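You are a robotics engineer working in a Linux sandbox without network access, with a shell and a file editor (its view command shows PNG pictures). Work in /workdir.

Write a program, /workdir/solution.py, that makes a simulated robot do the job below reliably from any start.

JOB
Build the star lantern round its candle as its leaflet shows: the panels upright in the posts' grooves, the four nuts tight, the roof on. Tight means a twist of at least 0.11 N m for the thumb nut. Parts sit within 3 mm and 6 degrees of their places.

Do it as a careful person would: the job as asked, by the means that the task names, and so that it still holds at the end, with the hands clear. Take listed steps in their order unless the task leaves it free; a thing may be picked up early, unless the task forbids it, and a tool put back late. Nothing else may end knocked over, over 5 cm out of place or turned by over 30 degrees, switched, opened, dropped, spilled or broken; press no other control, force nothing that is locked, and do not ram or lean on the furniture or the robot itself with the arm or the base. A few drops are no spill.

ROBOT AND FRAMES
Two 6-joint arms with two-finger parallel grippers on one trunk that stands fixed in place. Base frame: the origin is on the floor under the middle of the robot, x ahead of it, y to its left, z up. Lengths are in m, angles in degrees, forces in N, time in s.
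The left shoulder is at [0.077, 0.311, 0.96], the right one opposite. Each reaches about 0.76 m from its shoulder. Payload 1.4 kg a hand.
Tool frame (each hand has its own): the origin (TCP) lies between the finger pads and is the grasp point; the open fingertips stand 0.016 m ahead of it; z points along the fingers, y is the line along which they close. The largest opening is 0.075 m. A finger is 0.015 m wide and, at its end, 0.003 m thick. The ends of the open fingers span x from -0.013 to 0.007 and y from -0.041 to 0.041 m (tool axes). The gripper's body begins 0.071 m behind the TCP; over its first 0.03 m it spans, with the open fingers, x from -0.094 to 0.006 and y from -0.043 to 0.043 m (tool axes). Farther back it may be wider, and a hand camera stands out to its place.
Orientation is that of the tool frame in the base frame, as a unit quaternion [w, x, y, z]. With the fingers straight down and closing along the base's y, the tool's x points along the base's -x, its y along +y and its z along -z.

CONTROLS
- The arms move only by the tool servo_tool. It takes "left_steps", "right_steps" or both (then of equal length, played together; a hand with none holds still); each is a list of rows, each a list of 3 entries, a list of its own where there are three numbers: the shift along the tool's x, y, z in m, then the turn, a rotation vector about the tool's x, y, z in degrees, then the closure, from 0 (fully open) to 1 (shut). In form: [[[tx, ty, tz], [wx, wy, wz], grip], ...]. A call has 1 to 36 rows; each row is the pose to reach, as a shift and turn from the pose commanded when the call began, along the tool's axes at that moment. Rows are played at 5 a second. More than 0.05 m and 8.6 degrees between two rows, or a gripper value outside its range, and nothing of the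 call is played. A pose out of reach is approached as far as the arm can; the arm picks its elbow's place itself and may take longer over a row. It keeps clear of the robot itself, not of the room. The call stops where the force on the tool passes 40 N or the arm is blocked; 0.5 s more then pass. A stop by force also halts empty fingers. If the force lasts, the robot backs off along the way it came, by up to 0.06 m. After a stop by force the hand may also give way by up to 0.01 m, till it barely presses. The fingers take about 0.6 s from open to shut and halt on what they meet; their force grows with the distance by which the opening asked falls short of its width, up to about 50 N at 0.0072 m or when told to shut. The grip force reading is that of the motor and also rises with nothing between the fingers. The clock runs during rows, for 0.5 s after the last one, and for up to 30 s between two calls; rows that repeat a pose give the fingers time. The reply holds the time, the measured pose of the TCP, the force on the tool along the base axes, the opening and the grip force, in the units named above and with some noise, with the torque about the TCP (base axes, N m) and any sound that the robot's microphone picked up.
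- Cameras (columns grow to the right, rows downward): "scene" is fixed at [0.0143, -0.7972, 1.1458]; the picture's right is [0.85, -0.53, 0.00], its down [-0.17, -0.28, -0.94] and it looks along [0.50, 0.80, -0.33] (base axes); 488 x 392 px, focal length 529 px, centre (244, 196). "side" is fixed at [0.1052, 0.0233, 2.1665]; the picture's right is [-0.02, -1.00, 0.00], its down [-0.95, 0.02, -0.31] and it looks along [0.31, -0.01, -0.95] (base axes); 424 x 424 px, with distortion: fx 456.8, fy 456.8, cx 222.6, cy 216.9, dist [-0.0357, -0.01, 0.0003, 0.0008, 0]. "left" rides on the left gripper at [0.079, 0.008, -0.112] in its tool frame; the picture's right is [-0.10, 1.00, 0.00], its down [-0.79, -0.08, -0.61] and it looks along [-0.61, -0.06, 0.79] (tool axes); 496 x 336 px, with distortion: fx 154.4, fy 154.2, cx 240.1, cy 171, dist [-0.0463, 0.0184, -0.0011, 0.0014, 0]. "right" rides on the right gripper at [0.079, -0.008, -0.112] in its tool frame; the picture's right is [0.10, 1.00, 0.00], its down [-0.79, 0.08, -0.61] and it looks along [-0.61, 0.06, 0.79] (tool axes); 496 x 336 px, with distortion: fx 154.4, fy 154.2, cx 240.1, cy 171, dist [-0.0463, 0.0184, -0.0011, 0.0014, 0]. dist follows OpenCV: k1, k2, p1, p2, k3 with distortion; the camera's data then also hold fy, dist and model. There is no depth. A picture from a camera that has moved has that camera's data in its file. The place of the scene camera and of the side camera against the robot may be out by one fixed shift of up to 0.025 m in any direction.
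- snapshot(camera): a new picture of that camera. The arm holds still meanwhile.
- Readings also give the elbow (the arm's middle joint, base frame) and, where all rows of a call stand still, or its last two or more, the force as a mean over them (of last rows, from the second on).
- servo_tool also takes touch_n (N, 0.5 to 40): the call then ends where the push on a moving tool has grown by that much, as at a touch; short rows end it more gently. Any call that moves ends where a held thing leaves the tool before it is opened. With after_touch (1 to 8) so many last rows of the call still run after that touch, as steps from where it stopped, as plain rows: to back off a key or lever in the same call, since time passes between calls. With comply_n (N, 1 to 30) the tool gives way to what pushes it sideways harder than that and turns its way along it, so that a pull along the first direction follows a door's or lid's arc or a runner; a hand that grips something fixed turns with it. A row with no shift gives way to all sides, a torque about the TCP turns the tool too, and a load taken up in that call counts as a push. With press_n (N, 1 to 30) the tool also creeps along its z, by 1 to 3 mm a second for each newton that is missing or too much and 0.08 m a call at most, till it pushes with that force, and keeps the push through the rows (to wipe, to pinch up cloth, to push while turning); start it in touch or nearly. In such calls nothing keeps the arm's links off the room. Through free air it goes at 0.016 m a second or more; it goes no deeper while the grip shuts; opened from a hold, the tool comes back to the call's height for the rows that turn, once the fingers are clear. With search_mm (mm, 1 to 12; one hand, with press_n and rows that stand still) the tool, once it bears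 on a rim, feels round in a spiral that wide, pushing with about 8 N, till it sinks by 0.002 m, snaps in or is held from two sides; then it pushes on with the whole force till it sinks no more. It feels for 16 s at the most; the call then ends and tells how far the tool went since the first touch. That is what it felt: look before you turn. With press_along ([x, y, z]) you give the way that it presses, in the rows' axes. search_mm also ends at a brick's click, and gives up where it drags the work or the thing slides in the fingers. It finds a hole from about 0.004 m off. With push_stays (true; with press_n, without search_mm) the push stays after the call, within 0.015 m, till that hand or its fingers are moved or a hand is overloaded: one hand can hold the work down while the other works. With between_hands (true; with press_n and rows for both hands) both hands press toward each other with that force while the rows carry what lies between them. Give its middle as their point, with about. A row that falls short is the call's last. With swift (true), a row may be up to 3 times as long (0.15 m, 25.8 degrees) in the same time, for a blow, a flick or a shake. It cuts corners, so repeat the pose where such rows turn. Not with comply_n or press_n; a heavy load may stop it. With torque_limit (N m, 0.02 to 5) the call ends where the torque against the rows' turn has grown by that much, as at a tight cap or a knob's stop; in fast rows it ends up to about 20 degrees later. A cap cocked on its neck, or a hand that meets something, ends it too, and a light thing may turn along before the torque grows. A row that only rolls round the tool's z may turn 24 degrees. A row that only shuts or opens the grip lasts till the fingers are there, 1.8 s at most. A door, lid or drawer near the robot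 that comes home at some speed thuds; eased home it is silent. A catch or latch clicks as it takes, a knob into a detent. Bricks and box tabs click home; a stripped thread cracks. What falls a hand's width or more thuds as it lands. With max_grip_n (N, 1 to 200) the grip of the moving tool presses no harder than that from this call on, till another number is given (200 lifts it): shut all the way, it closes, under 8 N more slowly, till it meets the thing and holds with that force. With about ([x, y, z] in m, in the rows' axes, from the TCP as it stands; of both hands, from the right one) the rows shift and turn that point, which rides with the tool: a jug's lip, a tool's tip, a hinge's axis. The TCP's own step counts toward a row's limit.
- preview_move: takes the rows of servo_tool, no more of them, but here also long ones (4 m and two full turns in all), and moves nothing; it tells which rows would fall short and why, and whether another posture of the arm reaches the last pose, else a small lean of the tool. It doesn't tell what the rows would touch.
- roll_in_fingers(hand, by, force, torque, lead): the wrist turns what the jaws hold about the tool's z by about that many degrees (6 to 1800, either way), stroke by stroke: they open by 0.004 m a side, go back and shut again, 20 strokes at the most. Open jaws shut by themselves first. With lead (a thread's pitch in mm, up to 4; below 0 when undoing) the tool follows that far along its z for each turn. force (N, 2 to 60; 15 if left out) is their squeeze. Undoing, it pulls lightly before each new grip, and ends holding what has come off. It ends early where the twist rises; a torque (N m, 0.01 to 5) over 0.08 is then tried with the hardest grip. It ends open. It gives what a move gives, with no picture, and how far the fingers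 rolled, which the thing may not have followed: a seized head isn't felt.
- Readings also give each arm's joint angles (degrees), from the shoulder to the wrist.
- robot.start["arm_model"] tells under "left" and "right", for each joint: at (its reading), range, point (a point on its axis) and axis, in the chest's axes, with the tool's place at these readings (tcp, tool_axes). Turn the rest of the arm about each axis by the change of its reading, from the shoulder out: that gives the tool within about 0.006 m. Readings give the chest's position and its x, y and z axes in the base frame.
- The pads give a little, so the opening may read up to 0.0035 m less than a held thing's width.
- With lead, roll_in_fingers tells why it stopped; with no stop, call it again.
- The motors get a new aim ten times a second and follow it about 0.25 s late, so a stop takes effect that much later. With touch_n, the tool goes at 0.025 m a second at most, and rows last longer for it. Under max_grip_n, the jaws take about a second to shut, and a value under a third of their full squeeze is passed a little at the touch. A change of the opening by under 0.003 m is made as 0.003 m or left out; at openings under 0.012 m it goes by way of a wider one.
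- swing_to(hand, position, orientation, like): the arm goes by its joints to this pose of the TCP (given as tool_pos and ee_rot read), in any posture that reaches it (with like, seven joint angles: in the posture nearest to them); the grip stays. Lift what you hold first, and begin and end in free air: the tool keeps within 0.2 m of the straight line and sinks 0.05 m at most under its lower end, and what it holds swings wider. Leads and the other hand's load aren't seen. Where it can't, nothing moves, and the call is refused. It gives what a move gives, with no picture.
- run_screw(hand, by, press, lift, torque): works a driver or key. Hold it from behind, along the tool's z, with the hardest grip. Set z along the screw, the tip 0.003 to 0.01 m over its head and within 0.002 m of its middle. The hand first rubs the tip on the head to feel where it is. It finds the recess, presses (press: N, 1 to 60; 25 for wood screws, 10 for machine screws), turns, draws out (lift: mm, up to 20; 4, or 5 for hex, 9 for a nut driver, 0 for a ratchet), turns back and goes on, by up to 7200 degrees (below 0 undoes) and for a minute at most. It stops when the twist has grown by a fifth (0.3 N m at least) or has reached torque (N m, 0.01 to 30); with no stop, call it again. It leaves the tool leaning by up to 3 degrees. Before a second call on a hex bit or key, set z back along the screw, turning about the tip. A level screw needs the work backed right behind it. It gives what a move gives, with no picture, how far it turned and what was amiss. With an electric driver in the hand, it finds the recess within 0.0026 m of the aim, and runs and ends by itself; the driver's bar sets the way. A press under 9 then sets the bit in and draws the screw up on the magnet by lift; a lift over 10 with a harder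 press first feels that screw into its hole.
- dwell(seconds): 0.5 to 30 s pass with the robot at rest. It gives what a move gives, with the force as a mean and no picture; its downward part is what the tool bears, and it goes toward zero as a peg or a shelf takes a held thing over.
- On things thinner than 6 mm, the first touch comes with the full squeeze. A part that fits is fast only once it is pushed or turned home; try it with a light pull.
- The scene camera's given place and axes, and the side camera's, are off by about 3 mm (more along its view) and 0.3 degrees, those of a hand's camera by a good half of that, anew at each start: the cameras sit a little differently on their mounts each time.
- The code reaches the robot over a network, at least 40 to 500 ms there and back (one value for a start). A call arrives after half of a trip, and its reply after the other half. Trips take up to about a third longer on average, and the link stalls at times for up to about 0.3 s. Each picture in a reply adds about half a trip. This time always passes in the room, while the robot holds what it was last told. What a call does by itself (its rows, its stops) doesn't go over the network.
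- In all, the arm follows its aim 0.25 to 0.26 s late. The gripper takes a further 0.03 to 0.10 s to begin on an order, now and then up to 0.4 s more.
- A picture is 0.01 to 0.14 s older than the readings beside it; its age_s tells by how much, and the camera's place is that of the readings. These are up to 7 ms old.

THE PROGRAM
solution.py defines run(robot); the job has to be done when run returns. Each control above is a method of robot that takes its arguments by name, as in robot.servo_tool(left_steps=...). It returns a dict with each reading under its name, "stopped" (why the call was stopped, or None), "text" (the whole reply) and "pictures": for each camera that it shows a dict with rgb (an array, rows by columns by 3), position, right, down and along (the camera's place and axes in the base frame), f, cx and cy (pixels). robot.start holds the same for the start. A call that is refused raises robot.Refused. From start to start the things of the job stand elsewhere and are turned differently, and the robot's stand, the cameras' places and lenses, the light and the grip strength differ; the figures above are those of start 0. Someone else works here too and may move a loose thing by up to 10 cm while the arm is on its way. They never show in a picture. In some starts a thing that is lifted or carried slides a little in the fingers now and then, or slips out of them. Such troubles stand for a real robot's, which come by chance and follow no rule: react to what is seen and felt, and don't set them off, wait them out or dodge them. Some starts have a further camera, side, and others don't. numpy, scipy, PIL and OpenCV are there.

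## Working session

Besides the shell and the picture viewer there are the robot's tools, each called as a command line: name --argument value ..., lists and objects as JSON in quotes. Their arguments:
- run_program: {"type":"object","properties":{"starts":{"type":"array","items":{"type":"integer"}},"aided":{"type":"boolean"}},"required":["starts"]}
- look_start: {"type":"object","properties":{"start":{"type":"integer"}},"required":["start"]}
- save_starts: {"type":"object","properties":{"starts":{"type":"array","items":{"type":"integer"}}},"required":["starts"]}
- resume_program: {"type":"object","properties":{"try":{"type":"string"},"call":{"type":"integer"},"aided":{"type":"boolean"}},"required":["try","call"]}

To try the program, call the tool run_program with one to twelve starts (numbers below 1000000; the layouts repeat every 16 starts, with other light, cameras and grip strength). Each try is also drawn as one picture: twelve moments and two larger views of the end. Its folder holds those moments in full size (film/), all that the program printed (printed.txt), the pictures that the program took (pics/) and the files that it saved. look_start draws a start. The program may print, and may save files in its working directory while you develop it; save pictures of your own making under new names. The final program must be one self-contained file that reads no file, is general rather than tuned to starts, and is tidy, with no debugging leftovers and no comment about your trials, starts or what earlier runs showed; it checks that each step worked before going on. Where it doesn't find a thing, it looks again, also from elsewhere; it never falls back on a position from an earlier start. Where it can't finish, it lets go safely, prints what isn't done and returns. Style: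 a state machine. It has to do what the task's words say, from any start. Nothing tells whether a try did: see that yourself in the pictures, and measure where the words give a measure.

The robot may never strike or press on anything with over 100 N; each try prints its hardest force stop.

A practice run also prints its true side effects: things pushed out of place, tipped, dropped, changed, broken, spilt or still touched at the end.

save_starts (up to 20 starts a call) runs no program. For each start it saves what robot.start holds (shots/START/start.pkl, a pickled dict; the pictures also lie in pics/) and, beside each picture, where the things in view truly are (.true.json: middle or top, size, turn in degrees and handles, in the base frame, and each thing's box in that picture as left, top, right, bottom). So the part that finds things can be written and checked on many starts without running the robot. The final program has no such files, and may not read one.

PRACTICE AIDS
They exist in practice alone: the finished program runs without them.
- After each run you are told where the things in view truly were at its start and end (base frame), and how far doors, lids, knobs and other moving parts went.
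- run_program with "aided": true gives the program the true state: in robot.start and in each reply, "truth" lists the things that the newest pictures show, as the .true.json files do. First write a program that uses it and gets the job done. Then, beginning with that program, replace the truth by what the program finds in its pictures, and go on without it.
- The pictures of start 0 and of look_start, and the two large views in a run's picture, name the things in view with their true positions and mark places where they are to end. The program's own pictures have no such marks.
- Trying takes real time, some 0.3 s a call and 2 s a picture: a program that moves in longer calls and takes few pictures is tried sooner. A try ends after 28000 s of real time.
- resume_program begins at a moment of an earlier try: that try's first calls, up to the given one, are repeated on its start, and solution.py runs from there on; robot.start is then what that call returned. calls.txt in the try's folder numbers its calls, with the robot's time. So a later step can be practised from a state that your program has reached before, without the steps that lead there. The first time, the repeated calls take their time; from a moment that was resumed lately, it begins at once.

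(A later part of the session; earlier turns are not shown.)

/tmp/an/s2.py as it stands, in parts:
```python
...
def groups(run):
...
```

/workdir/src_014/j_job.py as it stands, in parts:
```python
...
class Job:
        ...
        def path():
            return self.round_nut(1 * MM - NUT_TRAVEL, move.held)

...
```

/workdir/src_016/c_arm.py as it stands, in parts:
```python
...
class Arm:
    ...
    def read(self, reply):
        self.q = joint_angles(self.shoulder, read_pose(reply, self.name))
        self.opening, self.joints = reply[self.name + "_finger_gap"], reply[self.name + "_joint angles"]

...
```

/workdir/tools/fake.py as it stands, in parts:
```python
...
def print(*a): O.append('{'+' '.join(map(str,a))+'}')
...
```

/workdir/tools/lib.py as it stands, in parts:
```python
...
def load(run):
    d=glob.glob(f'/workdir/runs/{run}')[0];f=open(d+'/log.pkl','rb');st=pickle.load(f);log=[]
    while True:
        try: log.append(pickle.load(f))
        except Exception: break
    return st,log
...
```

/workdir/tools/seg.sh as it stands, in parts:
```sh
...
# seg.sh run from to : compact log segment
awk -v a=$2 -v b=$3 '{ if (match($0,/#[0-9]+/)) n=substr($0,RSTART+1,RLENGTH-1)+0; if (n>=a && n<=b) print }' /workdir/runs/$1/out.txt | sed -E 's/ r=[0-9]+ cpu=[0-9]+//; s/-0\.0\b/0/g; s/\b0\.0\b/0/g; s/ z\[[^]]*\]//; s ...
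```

View /workdir/o.png

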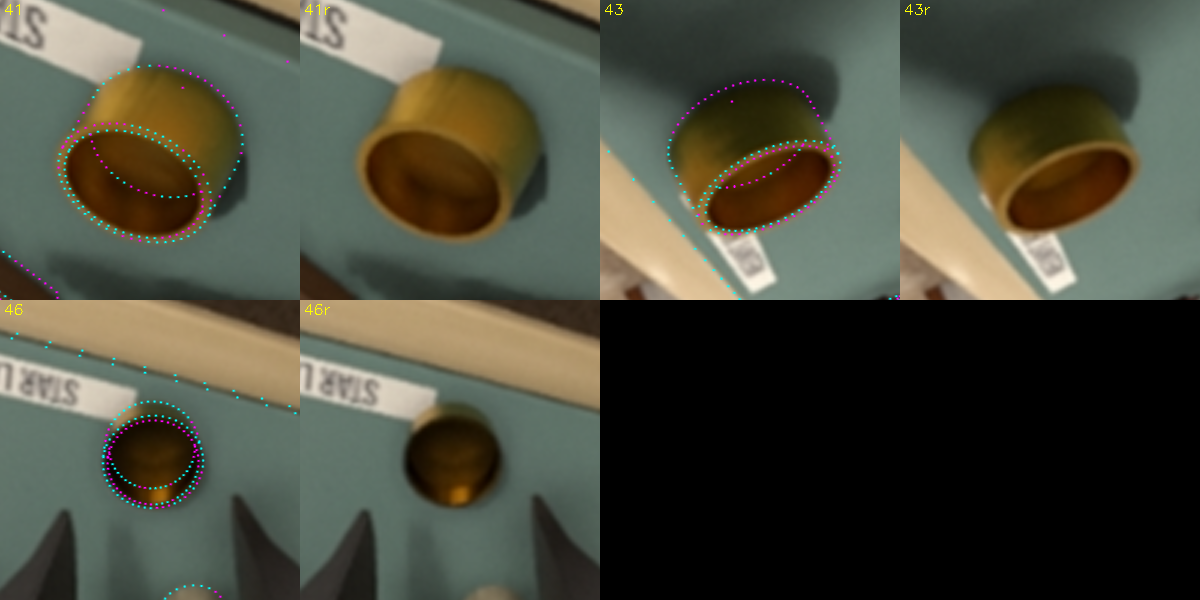

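```bash
cd /workdir; cat src/d_view.py
```

```text
# ---------------------------------------------------------------- pictures

# Colours are log(red / green), log(blue / green) and log(green), less those of the mat.
# Per tone: the first two, their change with the third, their spreads and correlation,
# then the third and its spread.
TONES = np.array([
    [0.000, 0.000, -0.025, 0.017, 0.035, 0.030, -0.3, -0.05, 0.30],
    [0.550, -0.326, 0.039, -0.065, 0.060, 0.075, -0.7, -0.68, 0.30],
    [0.358, -0.650, -0.091, 0.450, 0.110, 0.210, -0.7, -0.35, 0.42],
    [0.336, -0.264, -0.045, 0.073, 0.035, 0.040, -0.6, 0.00, 0.32],
    [-0.181, 0.600, -0.059, 0.037, 0.080, 0.130, -0.5, -0.93, 0.32],
    [0.250, -0.165, 0.001, 0.070, 0.028, 0.030, -0.6, 0.31, 0.30],
    [0.880, 0.020, -0.177, 0.049, 0.150, 0.050, -0.2, -0.75, 0.35],
    [0.338, -0.226, -0.048, 0.060, 0.022, 0.028, -0.4, 0.29, 0.26],
    [0.186, 0.059, -0.044, 0.033, 0.045, 0.045, -0.2, -0.90, 0.55]], np.float32)


def balanced_colours(rgb):
    """Takes the camera's colour cast out. The mat is the least red of the bright things that are not blue."""
    logs = np.log(cv2.GaussianBlur(rgb.astype(np.float32), (0, 0), 0.6) + 6)
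    colours = np.dstack([logs[..., 0] - logs[..., 1], logs[..., 2] - logs[..., 1], logs[..., 1]])
    some, mat = colours[::3, ::3].reshape(-1, 3), np.array([-0.175, -0.08, 4.75], np.float32)
    some = some[(some[:, 2] > 3.7) & (np.abs(some[:, 1] - mat[1]) < 0.25)]
    if len(some) > 400:
        mat = np.median(some[np.argsort(some[:, 0])[:400]], axis=0)
    for window in ((0.06, 0.06, 0.9), (0.04, 0.04, 0.6), (0.03, 0.03, 0.45)):
        near = some[(np.abs(some - mat) < window).all(1)]
        if len(near) > 30:
            mat = np.median(near, axis=0)
    return colours - mat


def tone_chances(rgb):
    """For each tone a map of the chance that a pixel shows it, from 0 to 255."""
    red, blue, light = np.moveaxis(balanced_colours(rgb), 2, 0).copy()
    odds = []
    for u, v, du, dv, su, sv, r, level, sl in TONES:
        a, b = (red - u - du * light) / su, (blue - v - dv * light) / sv
        off = (a * a - 2 * r * a * b + b * b) / (1 - r * r) + ((light - level) / sl) ** 2
        odds.append((1 + off / 12) ** -7.5 / (su * sv * sl * np.sqrt(1 - r * r)))
    chances = np.array(odds) / (sum(odds) + 1)
    chances[WOOD] += 0.6 * chances[TABLE] + 0.4 * chances[WAX]
    return np.round(np.minimum(chances, 1) * 255).astype(np.uint8)


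class View:
    """One picture, with its camera's pose T and the posed shapes of the robot that may hide things."""

    def __init__(self, picture, arm=None, stance=()):
        self.arm, self.stance = arm, stance
        self.rgb = np.ascontiguousarray(picture["rgb"])
        self.size = np.array(self.rgb.shape[1::-1])
        self.focal = np.array([picture["f"], picture.get("fy", picture["f"])])
        self.centre = np.array([picture["cx"], picture["cy"]]) - 0.5
        self.dist = np.array(picture.get("dist", np.zeros(5)), float)
        self.image, self.chances = self.rgb.astype(np.float32), tone_chances(self.rgb)
        self.T = self.reading = camera_pose(picture)
        self.screens = []

    @property
    def eye(self):
        return self.T[:3, 3]

    def chance(self, tone, uv):
        return pixels(self.chances[tone], uv) / np.float32(255)

    def project(self, points):
        """The points' pixels, and which of them lie within the picture."""
        P = (points - self.eye) @ self.T[:3, :3]
        z = np.maximum(P[..., 2], 1e-3)
        x, y = np.clip(P[..., 0] / z, -3, 3), np.clip(P[..., 1] / z, -3, 3)
        k1, k2, p1, p2, k3 = self.dist
        r2 = x * x + y * y
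        near = np.minimum(r2, 4)
        radial = 1 + near * (k1 + near * (k2 + near * k3))
        uv = np.stack([x * radial + 2 * p1 * x * y + p2 * (r2 + 2 * x * x),
                       y * radial + p1 * (r2 + 2 * y * y) + 2 * p2 * x * y], -1) * self.focal + self.centre
        return uv, (P[..., 2] > 0.02) & (r2 < 3.5) & ((uv > 2) & (uv < self.size - 3)).all(-1)

    def open_part(self, screens, level, step=2):
        """A map of where the camera sees down to the given level past all screens."""
        u, v = np.meshgrid(*(np.arange(0, n, step) + (step - 1) / 2 for n in self.size))
        K = np.array([[self.focal[0], 0, self.centre[0]], [0, self.focal[1], self.centre[1]], [0, 0, 1]])
        rays = cv2.undistortPoints(np.c_[u.ravel(), v.ravel()][:, None], K, self.dist)[:, 0]
        rays = np.c_[rays, np.ones(len(rays))] @ self.T[:3, :3].T
        points = self.eye + rays * ((self.eye[2] - level) / np.maximum(-rays[:, 2:], 0.2))
        free = in_sight(self.eye, points, screens).reshape(u.shape).astype(np.float32)
        return cv2.resize(free, None, fx=step, fy=step)[:self.size[1], :self.size[0]]


def pixels(image, uv):
    uv = uv.astype(np.float32)
    flat = uv.reshape(len(uv), -1, 2)
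    values = cv2.remap(image, flat[..., 0], flat[..., 1], cv2.INTER_LINEAR, borderMode=cv2.BORDER_REPLICATE)
    return values.reshape(uv.shape[:-1] + image.shape[2:])


def in_sight(eye, points, screens):
    """Which points are not hidden from eye. A screen is a shape, its pose and a margin."""
    free = np.ones(len(points), bool)
    rays = points - eye
    lengths = np.linalg.norm(rays, axis=1)
    for shape, T, grow in screens:
        centre, radius = apply(T, shape.centre) - eye, shape.radius + 2 * abs(grow)
        along = rays @ centre / lengths
        near = free & (centre @ centre - along ** 2 < radius ** 2) & (along > -radius) & (along - radius < lengths)
        if near.any():
            back = inv(T)
            free[near] = ~shape.blocks(apply(back, eye), apply(back, points[near]), grow)
    return free


class Outline:
    """Points on the visible edges of a posed shape, and where the picture shows these edges."""

    def __init__(self, view, shape, T, screens, reach):
        eye = apply(inv(T), view.eye)
        rays = eye - (shape.a + shape.b) / 2
        one, other = (rays * shape.one_face).sum(1) > 0, (rays * shape.other_face).sum(1) > 0
        rim = one != other
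        shown = np.nonzero(np.where(shape.smooth | (reach > 4), rim, one | other))[0]
        run, rays = shape.b[shown] - shape.a[shown], rays[shown]
        length = np.linalg.norm(np.cross(run, rays), axis=1) / (rays * rays).sum(1) * view.focal[0]
        count = np.clip(np.round(length / 2.5 + 0.3), 0, 60).astype(int)
        edge = np.repeat(shown, count)
        part = (np.arange(len(edge)) - np.repeat(np.cumsum(count) - count, count) + 0.5) / np.repeat(count, count)
        points = apply(T, shape.a[edge] + part[:, None] * (shape.b[edge] - shape.a[edge]))
        uv, good = view.project(points)
        good[good] = in_sight(view.eye, points[good], screens + [(shape, T, -0.4 * MM)])
        edge, self.points, self.uv = edge[good], points[good], uv[good]
        self.rim, self.tone = rim[edge], shape.tone[edge]
        if len(edge) < 4:
            self.points, self.rim, self.shift, self.strength = self.points[:0], self.rim[:0], np.zeros(0), np.zeros(0)
            return
        moves = (view.project(self.points[:, None] + 1e-5 * np.eye(3))[0] - self.uv[:, None]) / 1e-5
        self.along = unit(np.einsum("nk,nkd->nd", (shape.b[edge] - shape.a[edge]) @ T[:3, :3].T, moves))
        self.across = self.along[:, ::-1] * [-1, 1]
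        slope = np.einsum("nkd,nd->nk", moves, self.across)
        outward = (shape.one_face[edge] + shape.other_face[edge]) @ T[:3, :3].T
        flip = np.where((slope * outward).sum(1) < 0, -1, 1)[:, None]
        self.across, slope = self.across * flip, slope * flip
        self.slopes = np.c_[slope, np.cross(self.points, slope)]
        self.shift, self.strength = (self.by_tone if reach > 4 else self.by_contrast)(view, reach)

    def __len__(self):
        return len(self.points)

    def profiles(self, view, steps):
        uv = self.uv[:, None] + steps[:, None] * self.across[:, None]
        chance = np.zeros(uv.shape[:2])
        for tone in np.unique(self.tone):
            chance[self.tone == tone] = view.chance(tone, uv[self.tone == tone])
        return uv, chance

    def by_tone(self, view, reach):
        """Where the shape's tone ends, seen from inside."""
        width = int(np.clip(reach / 2, 3, 8))
        steps = np.arange(-int(reach) - width, int(reach) + width) + 0.5
        total = np.pad(np.cumsum(self.profiles(view, steps)[1], axis=1), ((0, 0), (1, 0)))
        drop = (2 * total[:, width:-width] - total[:, :-2 * width] - total[:, 2 * width:]) / width
        places = np.arange(-int(reach), int(reach) + 1)
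        best = (drop * np.exp(-0.5 * (places / reach) ** 2)).argmax(1)
        return places[best].astype(float), np.clip(drop[np.arange(len(best)), best] * 1.5, 0, 1) ** 2

    def by_contrast(self, view, reach):
        """The likeliest step of colour across each edge, to a fraction of a pixel."""
        steps = np.arange(-np.ceil(reach) - 2, np.ceil(reach) + 2.1, 0.5)
        uv, chance = self.profiles(view, steps)
        colour = sum(pixels(view.image, uv + k * self.along[:, None]) for k in (-1, 0, 1)) / 3
        step = colour[:, 5:-1] - colour[:, 1:-5]
        step -= 0.6 * self.rim[:, None, None] * step.mean(2, keepdims=True)
        step = np.linalg.norm(step, axis=2)
        gate = np.where(self.rim[:, None], 0.15 + 0.85 * chance[:, :-8] * (1 - 0.6 * chance[:, 8:]), 0.5)
        before, here, after, places = step[:, :-2], step[:, 1:-1], step[:, 2:], steps[4:-4]
        strength = ((here >= after) & (here > before)) * gate * here ** 2 / (here ** 2 + 12 ** 2)
        best = (strength * np.sqrt(here) * np.exp(-0.5 * (places / reach) ** 2)).argmax(1)
        at = np.arange(len(best)), best
        bend = np.minimum(before[at] - 2 * here[at] + after[at], -1e-6)
        return places[best] + np.clip(0.25 * (before[at] - after[at]) / bend, -0.5, 0.5), strength[at]

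    def evidence(self, twist, tolerance):
        """Information matrix and vector about the shape's twist against the camera.

        Points that miss by more than tolerance pixels after the given twist count little,
        and the points of one outline are not independent: more of them add less and less,
        and the light may widen or shift it as a whole.
        """
        miss = self.shift - self.slopes @ twist
        weight = self.strength / (1 + (miss / tolerance) ** 2) ** 2
        weight = weight / (1 + weight.sum() / 50) / (0.6 * tolerance) ** 2
        columns = np.c_[self.slopes, self.shift, 0.35 * self.rim, 0.1 * self.across]
        A = columns.T @ (columns * weight[:, None])
        A = A[:6, :7] - A[:6, 7:] @ np.linalg.solve(A[7:, 7:] + np.eye(3), A[7:, :7])
        return A[:, :6], A[:, 6]

    def support(self):
        """For each point how well the picture bears it out, from 0 to 1."""
        return self.strength * np.exp(-0.5 * (self.shift / 0.6) ** 2)


def spread(shift, turn, height=None, lean=None):
    """Standard deviations of a nudge from mm and degrees; height and lean default to shift and turn."""
    height, lean = shift if height is None else height, turn if lean is None else lean
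    return np.r_[np.array([shift, shift, height]) * MM, np.array([lean, lean, turn]) * DEG]


# How a part may be pushed about where it lies, and how far its edges are sought, in pixels.
PUSH, REACHES = spread(5, 6, 0.1, 0.1), (14, 9, 6, 3.5, 2, 1.5)


def refine(views, shape, T, screens, deviations, reaches, axes=np.eye(3)):
    """Draws a shape's pose to the edges in the views. The deviations of its middle are along the axes."""
    for reach in reaches:
        middle = pose(apply(T, shape.centre), axes)
        J = twists(middle) @ spun(axes) * deviations
        outlines = [o for o in (Outline(view, shape, T, view.screens + screens, reach) for view in views) if len(o)]
        step = np.zeros(6)
        for ease in (2.5, 1.0) if outlines else ():
            A, b = map(sum, zip(*(o.evidence(J @ step, ease * (0.4 + 0.2 * reach)) for o in outlines)))
            step = np.linalg.solve(J.T @ A @ J + np.eye(6), J.T @ b)
        T = middle @ nudged(np.eye(4), step * deviations) @ inv(middle) @ T
    return T


Merit = collections.namedtuple("Merit", "total edges tones area")


def merit(views, shape, T, screens):
    """How well views bear a pose out: a sum to compare poses by, the shares of its rim and its tone, and its area."""
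    total = rim = borne = area = matched = 0.0
    for view in views:
        outline = Outline(view, shape, T, view.screens + screens, 1.5)
        support = outline.support()
        seen, share = tone_match(view, shape, T, view.screens + screens)
        total += (support - np.where(outline.rim, 0.3, 0.15)).sum() + seen * (share - 0.5) / 12
        rim, borne = rim + outline.rim.sum(), borne + support[outline.rim].sum()
        area, matched = area + seen, matched + seen * share
    return Merit(total, borne / (rim + 10), matched / (area + 30), area)


def visible_skin(view, shape, T, screens):
    """The points on a posed shape's faces that a view shows, with their tones and their areas in pixels."""
    points, normals = apply(T, shape.skin[:, :3]), shape.skin[:, 3:6] @ T[:3, :3].T
    rays = view.eye - points
    area = (rays * normals).sum(1) / np.linalg.norm(rays, axis=1) ** 3 * shape.patch * view.focal[0] ** 2
    good = view.project(points)[1] & (area > 0)
    good[good] = in_sight(view.eye, points[good], screens + [(shape, T, -0.4 * MM)])
    return points[good], shape.skin[good, 6].astype(int), area[good]


def tone_match(view, shape, T, screens):
    """The visible area of a posed shape in pixels, and the share of it that has the shape's tones."""
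    points, tones, area = visible_skin(view, shape, T, screens)
    uv = view.project(points)[0]
    matched = sum(area[tones == tone] @ view.chance(tone, uv[tones == tone]) for tone in np.unique(tones))
    return area.sum(), matched / max(area.sum(), 1e-9)


def hunt(views, shape, T, screens, half):
    """The best pose of a shape that has been pushed from T by up to half, and turned by up to 45 degrees."""
    steps = np.arange(-half, half + MM, 8 * MM)
    shifts, tried = np.array([(x, y, 0) for x in steps for y in steps]), []
    masks = [view.open_part(view.screens, T[2, 3] + 0.05) for view in views]
    for turn in range(-40, 41, 10):
        turned, score = T @ pose(R=rot_z(turn * DEG)), np.zeros(len(shifts))
        for view, mask in zip(views, masks):
            points, tones, area = visible_skin(view, shape, turned, [])
            for tone in np.unique(tones):
                uv, good = view.project(points[tones == tone] + shifts[:, None])
                score += (good * pixels(mask, uv) * (view.chance(tone, uv) - 0.35)) @ area[tones == tone]
        tried.append((score.max(), shifted(turned, shifts[score.argmax()])))
    tried.sort(key=lambda entry: -entry[0])
    found = [refine(views, shape, start, screens, PUSH, REACHES) for _, start in tried[:4]]
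    return max(found, key=lambda T: merit(views, shape, T, screens).total)


def groove_votes(view, T, screens):
    """For each side of a post, how strongly a view speaks for a groove in it: as a stripe, and as a notch in the top."""
    votes, light = np.zeros(4), np.log(view.image.sum(2) + 20)
    screens = view.screens + screens + [(SHAPES["post"], T, 0)]
    across, high = np.meshgrid(np.linspace(-6, 6, 17), np.linspace(6, 80, 20))
    for k in range(4):
        side = T @ pose(R=rot_z(k * np.pi / 2))
        points = apply(side, np.stack([np.full(high.shape, 10.2), across, high], -1) * MM)
        uv, good = view.project(points)
        uv = uv[(good & in_sight(view.eye, points.reshape(-1, 3), screens).reshape(high.shape)).all(1)]
        if len(uv) >= 4:
            width = abs(unit(uv[-1, 8] - uv[0, 8])[::-1] * [1, -1] @ (uv[:, -1] - uv[:, 0]).mean(0))
            rows = pixels(light, uv)
            profile = np.median(rows - rows[:, [0, 1, -2, -1]].mean(1, keepdims=True), axis=0)
            dark, bright = sorted([profile[:2].mean(), profile[-2:].mean()])
            stripe = max(profile[3:-3].max() - bright, dark - profile[3:-3].min()) > 0.07
            votes[k] += (3 if stripe else -3) if width > 5.5 else 1.5 * stripe
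        points = apply(side, np.array([(7.4, -6, 85.3), (7.4, 0, 85.3), (7.4, 6, 85.3), (2.4, 0, 85.3)]) * MM)
        uv, good = view.project(points)
        span = uv[2] - uv[0]
        size = min(0.42 * norm(span), abs(unit(span)[::-1] * [1, -1] @ (uv[3] - uv[1])))
        if size > 2 and good.all() and in_sight(view.eye, points, screens).all():
            one, notch, other = pixels(light, uv[:3])
            votes[k] += 2 if max(min(one, other) - notch, notch - max(one, other)) > 0.13 else -1
    return votes
```

```bash
cd /workdir; export OMP_NUM_THREADS=1 OPENBLAS_NUM_THREADS=1; cat > /tmp/an/sz.py <<'E'
import pickle,glob
for d in sorted(glob.glob('/workdir/runs/016_start*')):
    f=open(d+'/log.pkl','rb');st=pickle.load(f);S={}
    for i in range(45):
        e=pickle.load(f)
        for t in e[2].get('truth') or []: S[t['name']]=t['size']
    print(d[-2:],[(k[-4:],[round(x*1e3) for x in v]) for k,v in sorted(S.items())])
E
python /tmp/an/sz.py; sed -n 1,285p src/b_shapes.py | grep -v "^$" | sed -n 95,250p
```

```text
48 [('ndle', [34, 34, 40]), (' cup', [40, 40, 16]), ('post', [20, 20, 85]), ('base', [120, 120, 116]), ('roof', [62, 62, 44]), ('anel', [72, 4, 80]), (' nut', [18, 18, 16]), ('rame', [120, 120, 8])]
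49 [('ndle', [34, 34, 40]), (' cup', [40, 40, 16]), ('post', [20, 20, 85]), ('base', [120, 120, 116]), ('roof', [62, 62, 44]), ('anel', [72, 4, 80]), (' nut', [18, 18, 16]), ('rame', [120, 120, 8])]
50 [('ndle', [34, 34, 40]), (' cup', [40, 40, 16]), ('post', [20, 20, 85]), ('base', [120, 120, 116]), ('roof', [62, 62, 44]), ('anel', [72, 4, 80]), (' nut', [18, 18, 16]), ('rame', [120, 120, 8])]
51 [('ndle', [34, 34, 40]), (' cup', [40, 40, 16]), ('post', [20, 20, 85]), ('base', [120, 120, 116]), ('roof', [62, 62, 44]), ('anel', [72, 4, 80]), (' nut', [18, 18, 16]), ('rame', [120, 120, 8])]
52 [('ndle', [34, 34, 40]), (' cup', [40, 40, 16]), ('post', [20, 20, 85]), ('base', [120, 120, 116]), ('roof', [62, 62, 44]), ('anel', [72, 4, 80]), (' nut', [18, 18, 16]), ('rame', [120, 120, 8])]
53 [('ndle', [34, 34, 40]), (' cup', [40, 40, 16]), ('post', [20, 20, 85]), ('base', [120, 120, 116]), ('roof', [62, 62, 44]), ('anel', [72, 4, 80]), (' nut', [18, 18, 16]), ('rame', [120, 120, 8])]
56 [('ndle', [34, 34, 40]), (' cup', [40, 40, 16]), ('post', [20, 20, 85]), ('base', [120, 120, 116]), ('roof', [62, 62, 44]), ('anel', [72, 4, 80]), (' nut', [18, 18, 16]), ('rame', [120, 120, 8])]
57 [('ndle', [34, 34, 40]), (' cup', [40, 40, 16]), ('post', [20, 20, 85]), ('base', [120, 120, 116]), ('roof', [62, 62, 44]), ('anel', [72, 4, 80]), (' nut', [18, 18, 16]), ('rame', [120, 120, 8])]
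58 [('ndle', [34, 34, 40]), (' cup', [40, 40, 16]), ('post', [20, 20, 85]), ('base', [120, 120, 116]), ('roof', [62, 62, 44]), ('anel', [72, 4, 80]), (' nut', [18, 18, 16]), ('rame', [120, 120, 8])]
59 [('ndle', [34, 34, 40]), (' cup', [40, 40, 16]), ('post', [20, 20, 85]), ('base', [120, 120, 116]), ('roof', [62, 62, 44]), ('anel', [72, 4, 80]), (' nut', [18, 18, 16]), ('rame', [120, 120, 8])]
62 [('ndle', [34, 34, 40]), (' cup', [40, 40, 16]), ('post', [20, 20, 85]), ('base', [120, 120, 116]), ('roof', [62, 62, 44]), ('anel', [72, 4, 80]), (' nut', [18, 18, 16]), ('rame', [120, 120, 8])]
63 [('ndle', [34, 34, 40]), (' cup', [40, 40, 16]), ('post', [20, 20, 85]), ('base', [120, 120, 116]), ('roof', [62, 62, 44]), ('anel', [72, 4, 80]), (' nut', [18, 18, 16]), ('rame', [120, 120, 8])]
        return (np.maximum(enter, 0) < np.minimum(leave, 1)).any(1)
def gap_between(one, A, other, B, enough):
    """The clearance between two posed shapes; any value from enough on stands for more."""
    if norm(apply(A, one.centre) - apply(B, other.centre)) - one.radius - other.radius > enough:
        return enough
    least, T = enough, inv(A) @ B
    for shape, points in ((one, apply(T, other.wire)), (other, apply(inv(T), one.wire))):
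        near = points[((points > shape.low - enough) & (points < shape.high + enough)).all(1)]
        if len(near):
            least = min(least, shape.distance(near).min())
    return least
# The kit, in mm. Each part's origin is the middle of its foot.
TABLE_Z, MAT_Z = 0.740, 0.749
MAT_HALF = (180, 380)
ROD, ROD_TOP, PLATE = 42, 116, 18
SOCKET_FLOOR, RECESS_FLOOR, CUP_FLOOR = 14, 14, 2
POST_HEIGHT, FRAME_HEIGHT = 85, 8
RACK_SLOTS = tuple((-20 + 42 * k, 300) for k in range(4))
FRAME_STAND = (70, -290)
def mat_shape():
    s = Shape()
    s.prism(rect(*MAT_HALF), -9, 0, TEAL)
    return s.close(40)
def stands_shape():
    """The panels' rack and the frame's rails, which are fixed to the mat."""
    s = Shape()
    s.solid(corners((-43, 253, 0), (128, 347, 17)), TEAL)
    for y in (-320, -260):
        s.solid(corners((0, y - 4, 0), (140, y + 4, 9)), TEAL)
    return s.close(8)
def room_shape():
    """The leaflet behind the mat and the wall at its left, in the mat's frame."""
    s = Shape()
    s.solid([(x, y, z) for y in (-330, 330) for x, z in ((185, -9), (340, 265), (450, -9))])
    s.solid(corners((-700, 630, -9), (450, 700, 700)))
    return s.close(60)
def base_shape():
    s = Shape()
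    s.prism(rect(60, 60), 0, PLATE - 0.6, BROWN)
    s.rim(circle(21, n=24), PLATE - 0.4, BROWN)
    for x, y in rect(ROD, ROD):
        s.rim(rect(10.65, 10.65, x, y), PLATE - 0.4, BROWN)
        s.lathe([(2, PLATE + 2, 0), (2, ROD_TOP - 1.5, 0), (1, ROD_TOP, 0), (0, ROD_TOP, 0)],
                BRASS, (x, y), 12)
    return s.close(3)
def post_shape():
    """The grooves face +x and +y."""
    s, top = Shape(), POST_HEIGHT
    s.prism(rect(9.9, 9.9), 0, top, WOOD)
    for z, face in ((top, UP), (0, -UP)):
        s.rim(circle(2.75, n=12), z, WOOD, face=face)
    for R in (np.eye(3), rot_z(np.pi / 2)):
        for y in (-2.5, 2.5):
            s.edge(R @ [9.9, y, 0], R @ [9.9, y, top], R[:, 0], R[:, 0], WOOD)
            for z, face in ((top, UP), (0, -UP)):
                s.edge(R @ [9.9, y, z], R @ [5.3, y, z], face, face, WOOD)
        for z, face in ((top, UP), (0, -UP)):
            s.edge(R @ [5.3, -2.5, z], R @ [5.3, 2.5, z], face, face, WOOD)
    return s.close()
def panel_shape():
    s = Shape()
    s.prism(rect(36, 2), 0, 80, BLUE)
    star = [((9.7 if i % 2 else 25) * np.sin(i * np.pi / 5), 40.5 + (9.7 if i % 2 else 25) * np.cos(i * np.pi / 5))
            for i in range(11)]
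    for y in (-2, 2):
        for (x0, z0), (x1, z1) in zip(star, star[1:]):
            s.edge([x0, y, z0], [x1, y, z1], [0, y, 0], [0, y, 0], BLUE)
    return s.close()
def frame_shape():
    s, top = Shape(), FRAME_HEIGHT
    s.prism(rect(60, 60), 0, top, BROWN, solid=False)
    for z, face in ((top, UP), (0, -UP)):
        s.rim(rect(24.3, 24.3), z, BROWN, face=face)
        for x, y in rect(ROD, ROD):
            s.rim(circle(3.1, x, y, 12), z, BROWN, face=face)
    for k in range(4):
        s.solid(corners((24.3, -60, 0), (60, 24.3, top)) @ rot_z(k * np.pi / 2).round(), BROWN)
    return s.close(5)
def nut_shape():
    s = Shape()
    s.lathe([(0, 0, 1), (8.3, 0, 1), (8.3, 10.6, 0), (7.05, 13.6, 0), (4.15, 15.5, 0), (0, 16, 0)], BRASS)
    s.rim(circle(2.3, n=10), 0, BRASS, face=-UP)
    return s.close()
def cup_shape():
    s = Shape()
    s.lathe([(0, 0, 1), (19.8, 0, 1), (19.8, 16, 1), (18, 16, 1), (18, CUP_FLOOR, 1), (0, CUP_FLOOR, 0)],
            BRASS, n=24, solid=False)
    s.solid([(x, y, z) for x, y in circle(19.8, n=12) for z in (0, CUP_FLOOR)], BRASS)
    for k in range(12):
        s.solid([rot_z(turn * np.pi / 6) @ [r, 0, z] for turn in (k, k + 1) for r in (18.4, 19.9) for z in (0, 16)], BRASS)
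    return s.close()
def candle_shape():
    s = Shape()
    s.lathe([(0, 0, 0), (15.9, 0, 0), (17, 1.1, 0), (17, 38.9, 0), (15.9, 40, 0), (0, 40, 0)], WAX, n=24)
    s.solid([(x, y, z) for x, y in circle(2.5, n=6) for z in (40, 50)], WAX)
    return s.close()
def roof_shape():
    s = Shape()
    s.lathe([(0, 7, 1), (31, 7, 1), (31, 9.6, 1), (7, 29, 1), (0, 29, 0)], RED, n=4)
    s.lathe([(0, 32.5, 0), (8, 32.5, 1), (8, 41.5, 1), (5, 44, 1), (0, 44, 0)], BRASS, n=16)
    s.solid(corners((-23, -23, 0), (23, 23, 7)), RED)
    return s.close()
# A finger's sections along the tool's z: z, least x, inner and outer face beyond the opening.
FINGER = ((16, -5, 0, 2), (6, -13, 0, 3), (-10, -25, 0.5, 5.5), (-28, -42, 1.5, 12.5),
          (-41, -57, 2, 18), (-50, -85, 3, 22), (-54, -94, 3, 24), (-71, -94, 3.5, 24))
@functools.lru_cache(maxsize=None)
def gripper_shape(opening):
    """A gripper with its camera, at an opening in whole mm, in the tool's frame."""
    s = Shape()
    for side in (-1, 1):
        for first, last in ((0, 2), (2, 4), (4, 7)):
            s.solid([(x, side * (opening / 2 + y), z) for z, least, inner, outer in FINGER[first:last + 1]
                     for x in (least, 6.5) for y in (inner, outer)])
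    s.solid(corners((-94, -opening / 2 - 4, -72), (6, opening / 2 + 4, -62)))
    s.solid(corners((-94, -43, -93), (4, 43, -72)))
    s.solid([(x, y, z) for x, y in circle(31, -44, 0, 8) + [(-96, -16), (-96, 16)] for z in (-190, -93)])
    return s.close(5)
def camera_shape():
    s = Shape()
    s.solid(corners((-15, -15, -128), (75, 15, -116)))
    s.solid([(87 + x, y, z - 122) for x, z in circle(16, n=4) for y in (-22, 22)])
    return s.close(6)
def block_shape(low, high, spacing=15):
    s = Shape()
    s.solid(corners(low, high))
    return s.close(spacing)
SHAPES = {"mat": mat_shape(), "base": base_shape(), "cup": cup_shape(), "candle": candle_shape(),
          "post": post_shape(), "panel": panel_shape(), "frame": frame_shape(), "nut": nut_shape(),
          "roof": roof_shape()}
STANDS, ROOM, CAMERA = stands_shape(), room_shape(), camera_shape()
TABLE_TOP = block_shape((-215, -700, -100), (450, 700, -9), 200)
PLATFORM = block_shape((-100, -445, 795), (163, 445, 860))
WRIST = block_shape((-65, -40, -35), (40, 40, 105))
FOREARM = block_shape((-95, -38, -30), (-20, 38, 250))
```

```bash
cd /workdir; export OMP_NUM_THREADS=1 OPENBLAS_NUM_THREADS=1; cat > tools/calls.py <<'E'
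# calls.py run from to : compact per-call readings
import pickle,sys,os,numpy as np
d=f'/workdir/runs/{sys.argv[1]}';a,b=int(sys.argv[2]),int(sys.argv[3]);f=open(d+'/log.pkl','rb');pickle.load(f)
n=int(open(d+'/first.txt').read()) if os.path.exists(d+'/first.txt') else 0
kinds=sys.argv[4:] 
while n<b:
    try: name,k,r=pickle.load(f)
    except Exception: break
    n+=1
    if n<a: continue
    o=f'{n} t={r.get("t",0):.1f} {name[:5]}'
    for h in('left','right'):
        if h+'_steps' in k or k.get('hand')==h:
            o+=f' {h[0]} n{len(k.get(h+"_steps",[]))} p{np.round(np.array(r[h+"_tool_pos"])*1e3,1).tolist()} gap{r[h+"_finger_gap"]*1e3:.1f} g{r[h+"_grip_force"]} F{r[h+"_contact_force"]}'
    if name=='snapshot': o+=' '+k['camera'][0]
    o+=''.join(f' {x}={k[x]}' for x in k if x not in('left_steps','right_steps','camera','position','orientation','like','hand'))
    if r.get('stopped'): o+=' STOP '+r['stopped'][:60]
    o+=''.join(f' {x}:{r[x]}' for x in r if 'sound' in x or 'heard' in x or 'reach' in x)
    for t in r.get('truth') or []:
        if any(x in t['name'] for x in kinds): o+=f' |{np.round(np.array(t["centre"])*1e3,1).tolist()} y{t["yaw"]} t{t["tilt"]}'
    print(o)
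E
python tools/calls.py 016_start56 153 170 'battery'; python tools/sh.py 016_start56 3 0 0.8 157 161 163 168 169 171
```

```text
153 t=350.7 servo r n1 p[359.3, -181.6, 799.2] gap45.4 g0.0 F[-0.9, 0.4, 0.9] |[299.0, -203.0, 769.0] y55.0 t0
154 t=354.1 servo r n14 p[283.5, -215.2, 827.7] gap45.4 g0.1 F[-0.7, -1.3, 2.1] |[299.0, -203.0, 769.0] y55.0 t0
155 t=0.0 snaps r |[299.0, -203.0, 769.0] y55.0 t0
156 t=359.1 servo r n20 p[294.3, -209.3, 783.9] gap45.4 g0.0 F[0.1, -0.4, 0.8] |[299.0, -203.0, 769.0] y55.0 t0
157 t=0.0 snaps r |[299.0, -203.0, 769.0] y55.0 t0
158 t=361.1 servo r n2 p[294.3, -209.1, 783.9] gap33.1 g12.3 F[0.2, -0.1, 0.4] max_grip_n=15 |[299.0, -203.0, 769.0] y55.0 t0
159 t=363.8 servo r n6 p[292.3, -210.6, 800.0] gap32.0 g13.4 F[0.1, -0.5, -2.2] |[296.0, -205.0, 770.0] y45.0 t4
160 t=367.4 servo r n15 p[294.8, -209.3, 799.6] gap32.0 g12.6 F[-0.1, 0.6, 2.3] |[298.0, -204.0, 769.0] y45.0 t3
161 t=0.0 snaps r |[298.0, -204.0, 769.0] y45.0 t3
162 t=369.2 servo r n3 p[292.3, -209.0, 817.2] gap32.0 g13.0 F[3.3, -0.2, -1.5] |[294.0, -204.0, 786.0] y45.0 t1
163 t=0.0 snaps r |[294.0, -204.0, 786.0] y45.0 t1
164 t=373.8 servo r n18 p[295.4, -208.2, 800.7] gap32.0 g13.1 F[-0.2, -1.0, 0.4] |[297.0, -203.0, 769.0] y45.0 t1
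165 t=374.6 servo r n1 p[295.2, -208.0, 800.7] gap32.0 g13.2 F[0.3, 0.2, -1.2] |[297.0, -203.0, 769.0] y45.0 t1
166 t=375.6 servo r n1 p[295.1, -208.3, 800.7] gap40.0 g0.0 F[0.7, 0.2, -1.2] heard:thud |[195.0, -326.0, 42.0] y38.0 t61
167 t=377.6 servo r n7 p[286.3, -212.5, 837.4] gap40.0 g0.1 F[0.1, 1.0, -0.9] |[607.0, -1291.0, 17.0] y111.0 t90
168 t=0.0 snaps l |[609.0, -1296.0, 17.0] y111.0 t90
169 t=0.0 snaps r |[610.0, -1299.0, 17.0] y111.0 t90
170 t=381.0 servo r n9 p[349.4, -224.1, 804.0] gap40.0 g0.1 F[-4.9, -1.5, 0.2] |[610.0, -1299.0, 17.0] y111.0 t90
```

View /workdir/o.png

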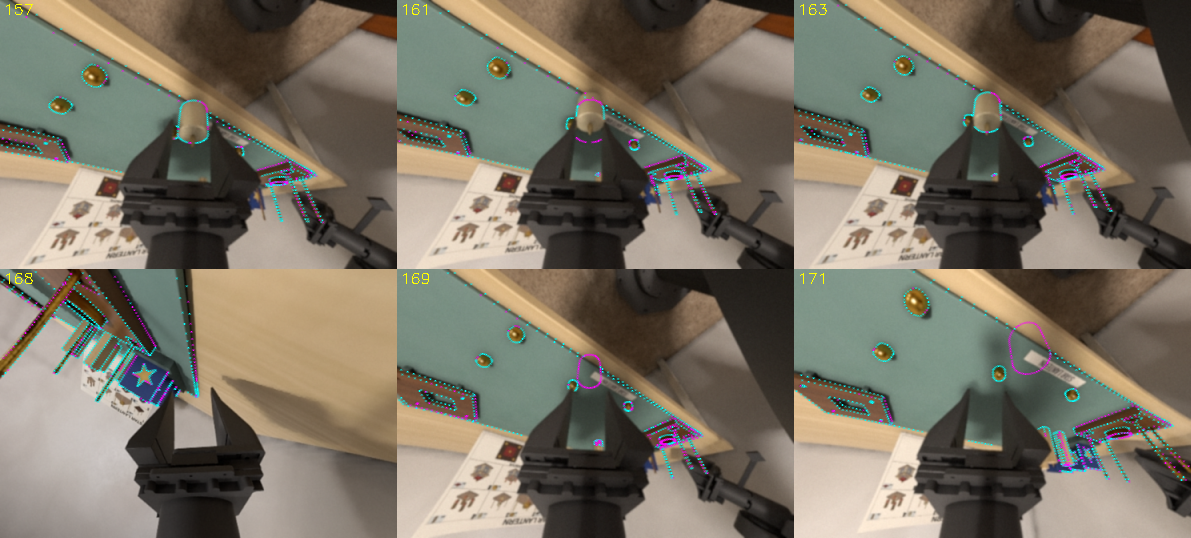

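```bash
cd /workdir; export OMP_NUM_THREADS=1 OPENBLAS_NUM_THREADS=1; python tools/calls.py 016_start58 110 119 'battery' | cut -c1-220; python tools/calls.py 016_start58 148 151 'battery' 'base' | cut -c1-250; cat > /tmp/an/slips.py <<'E'
import re,glob
for d in sorted(glob.glob('/workdir/runs/016_start*')):
    st='';o=[]
    for l in open(d+'/out.txt'):
        m=re.match(r'#(\d+) t=(\d+) r=\d+ cpu=\d+ (\w+) (\w*)',l)
        if m: st=m.groups()
        m=re.match(r'\s+follow (\w+) \[(.*?)\]',l)
        if m and st[2] in('lift','align','put','insert','recover') and m[1]==st[3]:
            v=list(map(float,m[2].split()))
            if any(v): o.append(f'{st[0]}:{st[2][:3]}:{m[1][:4]}({" ".join(str(round(x)) for x in v)})')
        if 'left the tool' in l or 'is empty' in l: o.append(f'{st[0]}:{st[2]}:{st[3]}:OUT')
    print(d[-2:],*o)
E
python /tmp/an/slips.py
```

```text
110 t=315.0 servo l n21 p[459.3, 166.7, 788.1] gap46.1 g0.0 F[1.1, -0.5, -0.1] |[460.0, 170.0, 769.0] y63.0 t0
111 t=0.0 snaps l |[460.0, 170.0, 769.0] y63.0 t0
112 t=317.5 servo l n2 p[459.6, 166.5, 788.2] gap32.8 g9.3 F[-0.9, 0.2, 0.7] max_grip_n=15 |[459.0, 170.0, 769.0] y63.0 t0
113 t=319.4 servo l n6 p[457.1, 168.4, 802.9] gap32.8 g9.2 F[-0.5, -0.7, -0.7] |[457.0, 171.0, 784.0] y63.0 t0
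114 t=323.1 servo l n15 p[459.3, 167.3, 802.7] gap32.8 g9.2 F[-0.7, -0.4, -0.7] |[459.0, 169.0, 784.0] y63.0 t0
115 t=0.0 snaps l |[459.0, 169.0, 784.0] y63.0 t0
116 t=331.8 servo l n36 p[411.5, 227.3, 842.3] gap32.8 g9.4 F[3.4, -0.2, -0.4] |[413.0, 228.0, 824.0] y-154.0 t3
117 t=335.8 servo l n18 p[424.0, 244.1, 844.1] gap0.0 g0.0 F[0.3, -0.5, -0.2] STOP stopped in row 11 (left hand): the held thing left the tool; |[424.0, 275.0, 766.0] y177.0 t90
118 t=336.7 servo l n1 p[424.0, 244.1, 844.1] gap0.0 g0.0 F[-0.4, -0.5, 0.4] |[424.0, 275.0, 766.0] y177.0 t90
119 t=337.8 servo l n1 p[424.0, 243.9, 844.1] gap40.0 g0.0 F[0.9, -0.5, 0.0] |[424.0, 275.0, 766.0] y177.0 t90
148 t=422.1 servo l n1 p[457.5, 66.5, 870.9] gap13.9 g0.0 F[0.8, 0.2, -0.3] |[423.0, 106.0, 816.0] y78.0 t11 |[424.0, 275.0, 766.0] y177.0 t90
149 t=424.2 servo l n7 p[456.5, 67.6, 905.3] gap13.9 g0.0 F[-0.5, 0.5, -0.8] |[423.0, 106.0, 816.0] y78.0 t11 |[424.0, 275.0, 766.0] y177.0 t90
150 t=0.0 snaps l |[423.0, 106.0, 816.0] y78.0 t11 |[424.0, 275.0, 766.0] y177.0 t90
151 t=0.0 snaps r |[423.0, 106.0, 816.0] y78.0 t11 |[424.0, 275.0, 766.0] y177.0 t90
48 725:screw:nut:OUT
49
50 714:screw:nut:OUT
51 365:ali:pane(0 -1 0 -1 0 0) 420:ali:pane(0 0 -9 0 0 0)
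52 97:ali:cup(0 0 0 -1 -2 0) 109:ins:cup(2 -1 1 0 0 0)
53 439:ali:pane(0 2 -1 2 0 0)
56 115:ali:cup(1 1 3 -5 4 0) 158:lif:cand(0 0 -16 2 -4 0)
57 306:ali:pane(1 -4 1 -3 0 0)
58 115:carry:candle:OUT
59 582:ali:pane(0 0 -4 0 0 0)
62 53:put:cand(0 0 -12 0 0 0) 360:ali:pane(0 0 -3 1 0 0) 378:ins:pane(0 -1 -5 -2 0 0) 1002:carry:nut:OUT
63 940:screw:nut:OUT 1154:screw:nut:OUT
```

```bash
cd /workdir; for s in 48 50 51 52 53 57 59 62 63; do echo "== $s $(grep -E '^#' runs/016_start$s/out.txt | tail -1 | cut -c1-50)"; awk '/^#/{n=$1} /^setback/{sub("setback in ","");s=substr($0,1,48); if(s==p){o=o","substr(n,2)} else {o=o" | "n" "s}; p=s} END{print o}' runs/016_start$s/out.txt; done
```

```text
== 48 #1359 t=3435 r=8493 cpu=227 finish roof
 | #563 align: the frame does not come to rest over its  | #928 insert: the nut does not go in,949,970 | #983 redirect: there is no place for the nut | #1337 redirect: there is no place for the roof,1340,1342,1344,1346,1348,1350,1352,1354,1356
== 50 #1182 t=2735 r=6318 cpu=197 finish roof
 | #101 inspect: the candle is not where it was | #399 insert: the panel does not go in
== 51 #1210 t=2832 r=7080 cpu=195 finish roof
 | #43 take: the cup is not where it was | #138 take: the candle is not where it was
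== 52 #505 t=1064 r=2374 cpu=111 finish panel
 | #401 insert: the panel does not go in | #478 insert: the panel has slid in the fingers | #490 redirect: there is no place for the panel,492,494,496,498,499,500,501,502 | #502 let_go: the left arm fell short
== 53 #1398 t=3298 r=8749 cpu=199 finish roof
 | #1258 tighten: the nut does not get tight,1287,1318
== 57 #1437 t=3815 r=10141 cpu=208 finish nut
 | #306 align: the panel does not come to rest over its  | #995 take: the nut is not where it was | #1253 tighten: the nut does not get tight,1277,1301,1324,1348,1372,1395,1420
== 59 #770 t=1763 r=3728 cpu=151 finish panel
 | #43 take: the cup is not where it was | #129 release: the cup is not where it was | #269 carry: the left arm fell short | #271 recover: the left arm fell short,272,273,274 | #594 insert: the panel does not go in,622,650,690,715,743 | #761 redirect: there is no place for the panel,763,765,767
== 62 #1552 t=3361 r=8551 cpu=261 finish roof
 | #446 check: the panel has not come home | #473 insert: the panel does not go in | #975 align: out of reach | #1002 carry: stopped in row 5 (right hand): the held t | #1030 align: out of reach | #1216 align: the base is not where it was,1255,1267 | #1434 insert: the roof does not go in,1462,1490
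== 63 #1217 t=2671 r=6671 cpu=182 finish roof
 | #385 insert: the panel does not go in
```

```bash
cd /workdir; grep -hE "take panel" runs/016_start*/out.txt | sed -E 's/ r=[0-9]+ cpu=[0-9]+//; s/take panel //' | cut -c1-110 | head -70
```

```text
#387 t=924 left seat=2 at[515 276 794] tilt2 yaw91 tool 2/0 slant0 open16 stop0
#430 t=1023 left seat=1 at[558 276 794] tilt1 yaw91 tool 6/6 slant3 open16 stop0
#473 t=1112 left seat=0 at[600 277 794] tilt1 yaw91 tool 23/24 slant0 open75 stop35
#516 t=1211 left seat=3 at[642 277 794] tilt1 yaw91 tool 29/30 slant0 open75 stop35
#373 t=827 left seat=1 at[469 321 795] tilt2 yaw90 tool 7/6 slant0 open16 stop0
#452 t=971 left seat=2 at[517 312 795] tilt1 yaw91 tool 7/6 slant0 open16 stop0
#495 t=1057 left seat=3 at[560 312 795] tilt1 yaw91 tool 13/12 slant3 open16 stop0
#540 t=1140 left seat=0 at[601 312 795] tilt2 yaw91 tool 22/24 slant0 open75 stop35
#354 t=786 left seat=3 at[447 287 795] tilt2 yaw90 tool 2/0 slant0 open16 stop0
#410 t=892 left seat=2 at[486 293 795] tilt1 yaw91 tool 1/0 slant0 open16 stop0
#450 t=960 left seat=0 at[529 294 795] tilt1 yaw91 tool 5/6 slant0 open16 stop0
#489 t=1031 left seat=1 at[571 294 795] tilt1 yaw91 tool 13/12 slant6 open16 stop0
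#335 t=746 left seat=2 at[511 420 794] tilt2 yaw91 tool 2/0 slant0 open16 stop0
#380 t=833 left seat=1 at[555 418 794] tilt1 yaw91 tool 6/6 slant3 open16 stop0
#453 t=963 left seat=0 at[597 418 794] tilt1 yaw91 tool 8/6 slant6 open16 stop0
#385 t=874 left seat=3 at[507 420 794] tilt2 yaw91 tool 2/0 slant0 open16 stop0
#428 t=955 left seat=1 at[553 415 794] tilt1 yaw91 tool 7/6 slant3 open16 stop0
#473 t=1047 left seat=2 at[597 413 794] tilt1 yaw90 tool 31/30 slant6 open16 stop0
#527 t=1153 left seat=0 at[641 410 794] tilt2 yaw90 tool 28/30 slant0 open75 stop35
#295 t=754 left seat=3 at[519 260 794] tilt2 yaw90 tool 2/0 slant0 open16 stop0
#375 t=930 left seat=1 at[564 256 794] tilt1 yaw91 tool 6/6 slant3 open16 stop0
#420 t=1030 left seat=0 at[612 244 794] tilt1 yaw91 tool 23/24 slant0 open75 stop35
#462 t=1132 left seat=2 at[653 242 794] tilt2 yaw91 tool 28/30 slant0 open75 stop35
#406 t=992 left seat=2 at[375 462 797] tilt2 yaw91 tool 2/0 slant0 open16 stop0
#453 t=1094 left seat=3 at[417 461 797] tilt2 yaw91 tool 6/6 slant0 open16 stop0
#498 t=1190 left seat=1 at[459 460 797] tilt1 yaw91 tool 6/6 slant0 open16 stop0
#563 t=1323 left seat=0 at[501 459 797] tilt1 yaw91 tool 13/12 slant0 open16 stop0
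#571 t=1346 left seat=0 at[502 460 797] tilt1 yaw91 tool 12/12 slant0 open16 stop0
#347 t=729 left seat=2 at[514 229 794] tilt2 yaw90 tool 2/0 slant0 open16 stop0
#402 t=821 left seat=1 at[557 227 794] tilt1 yaw90 tool 6/6 slant3 open16 stop0
#450 t=898 left seat=1 at[410 165 809] tilt0 yaw90 tool 6/6 slant0 open16 stop0
#457 t=912 left seat=1 at[405 165 809] tilt0 yaw90 tool 6/6 slant0 open16 stop0
#531 t=1032 left seat=0 at[597 228 794] tilt1 yaw91 tool 23/24 slant0 open75 stop35
#584 t=1135 left seat=3 at[639 226 794] tilt1 yaw91 tool 29/30 slant0 open75 stop35
#322 t=677 left seat=2 at[516 287 793] tilt2 yaw90 tool 2/0 slant0 open16 stop0
#369 t=756 left seat=1 at[563 282 793] tilt1 yaw90 tool 6/6 slant3 open16 stop0
#434 t=863 left seat=0 at[605 284 793] tilt1 yaw91 tool 23/24 slant0 open75 stop35
#469 t=932 left seat=3 at[647 285 793] tilt1 yaw91 tool 29/30 slant0 open75 stop35
```

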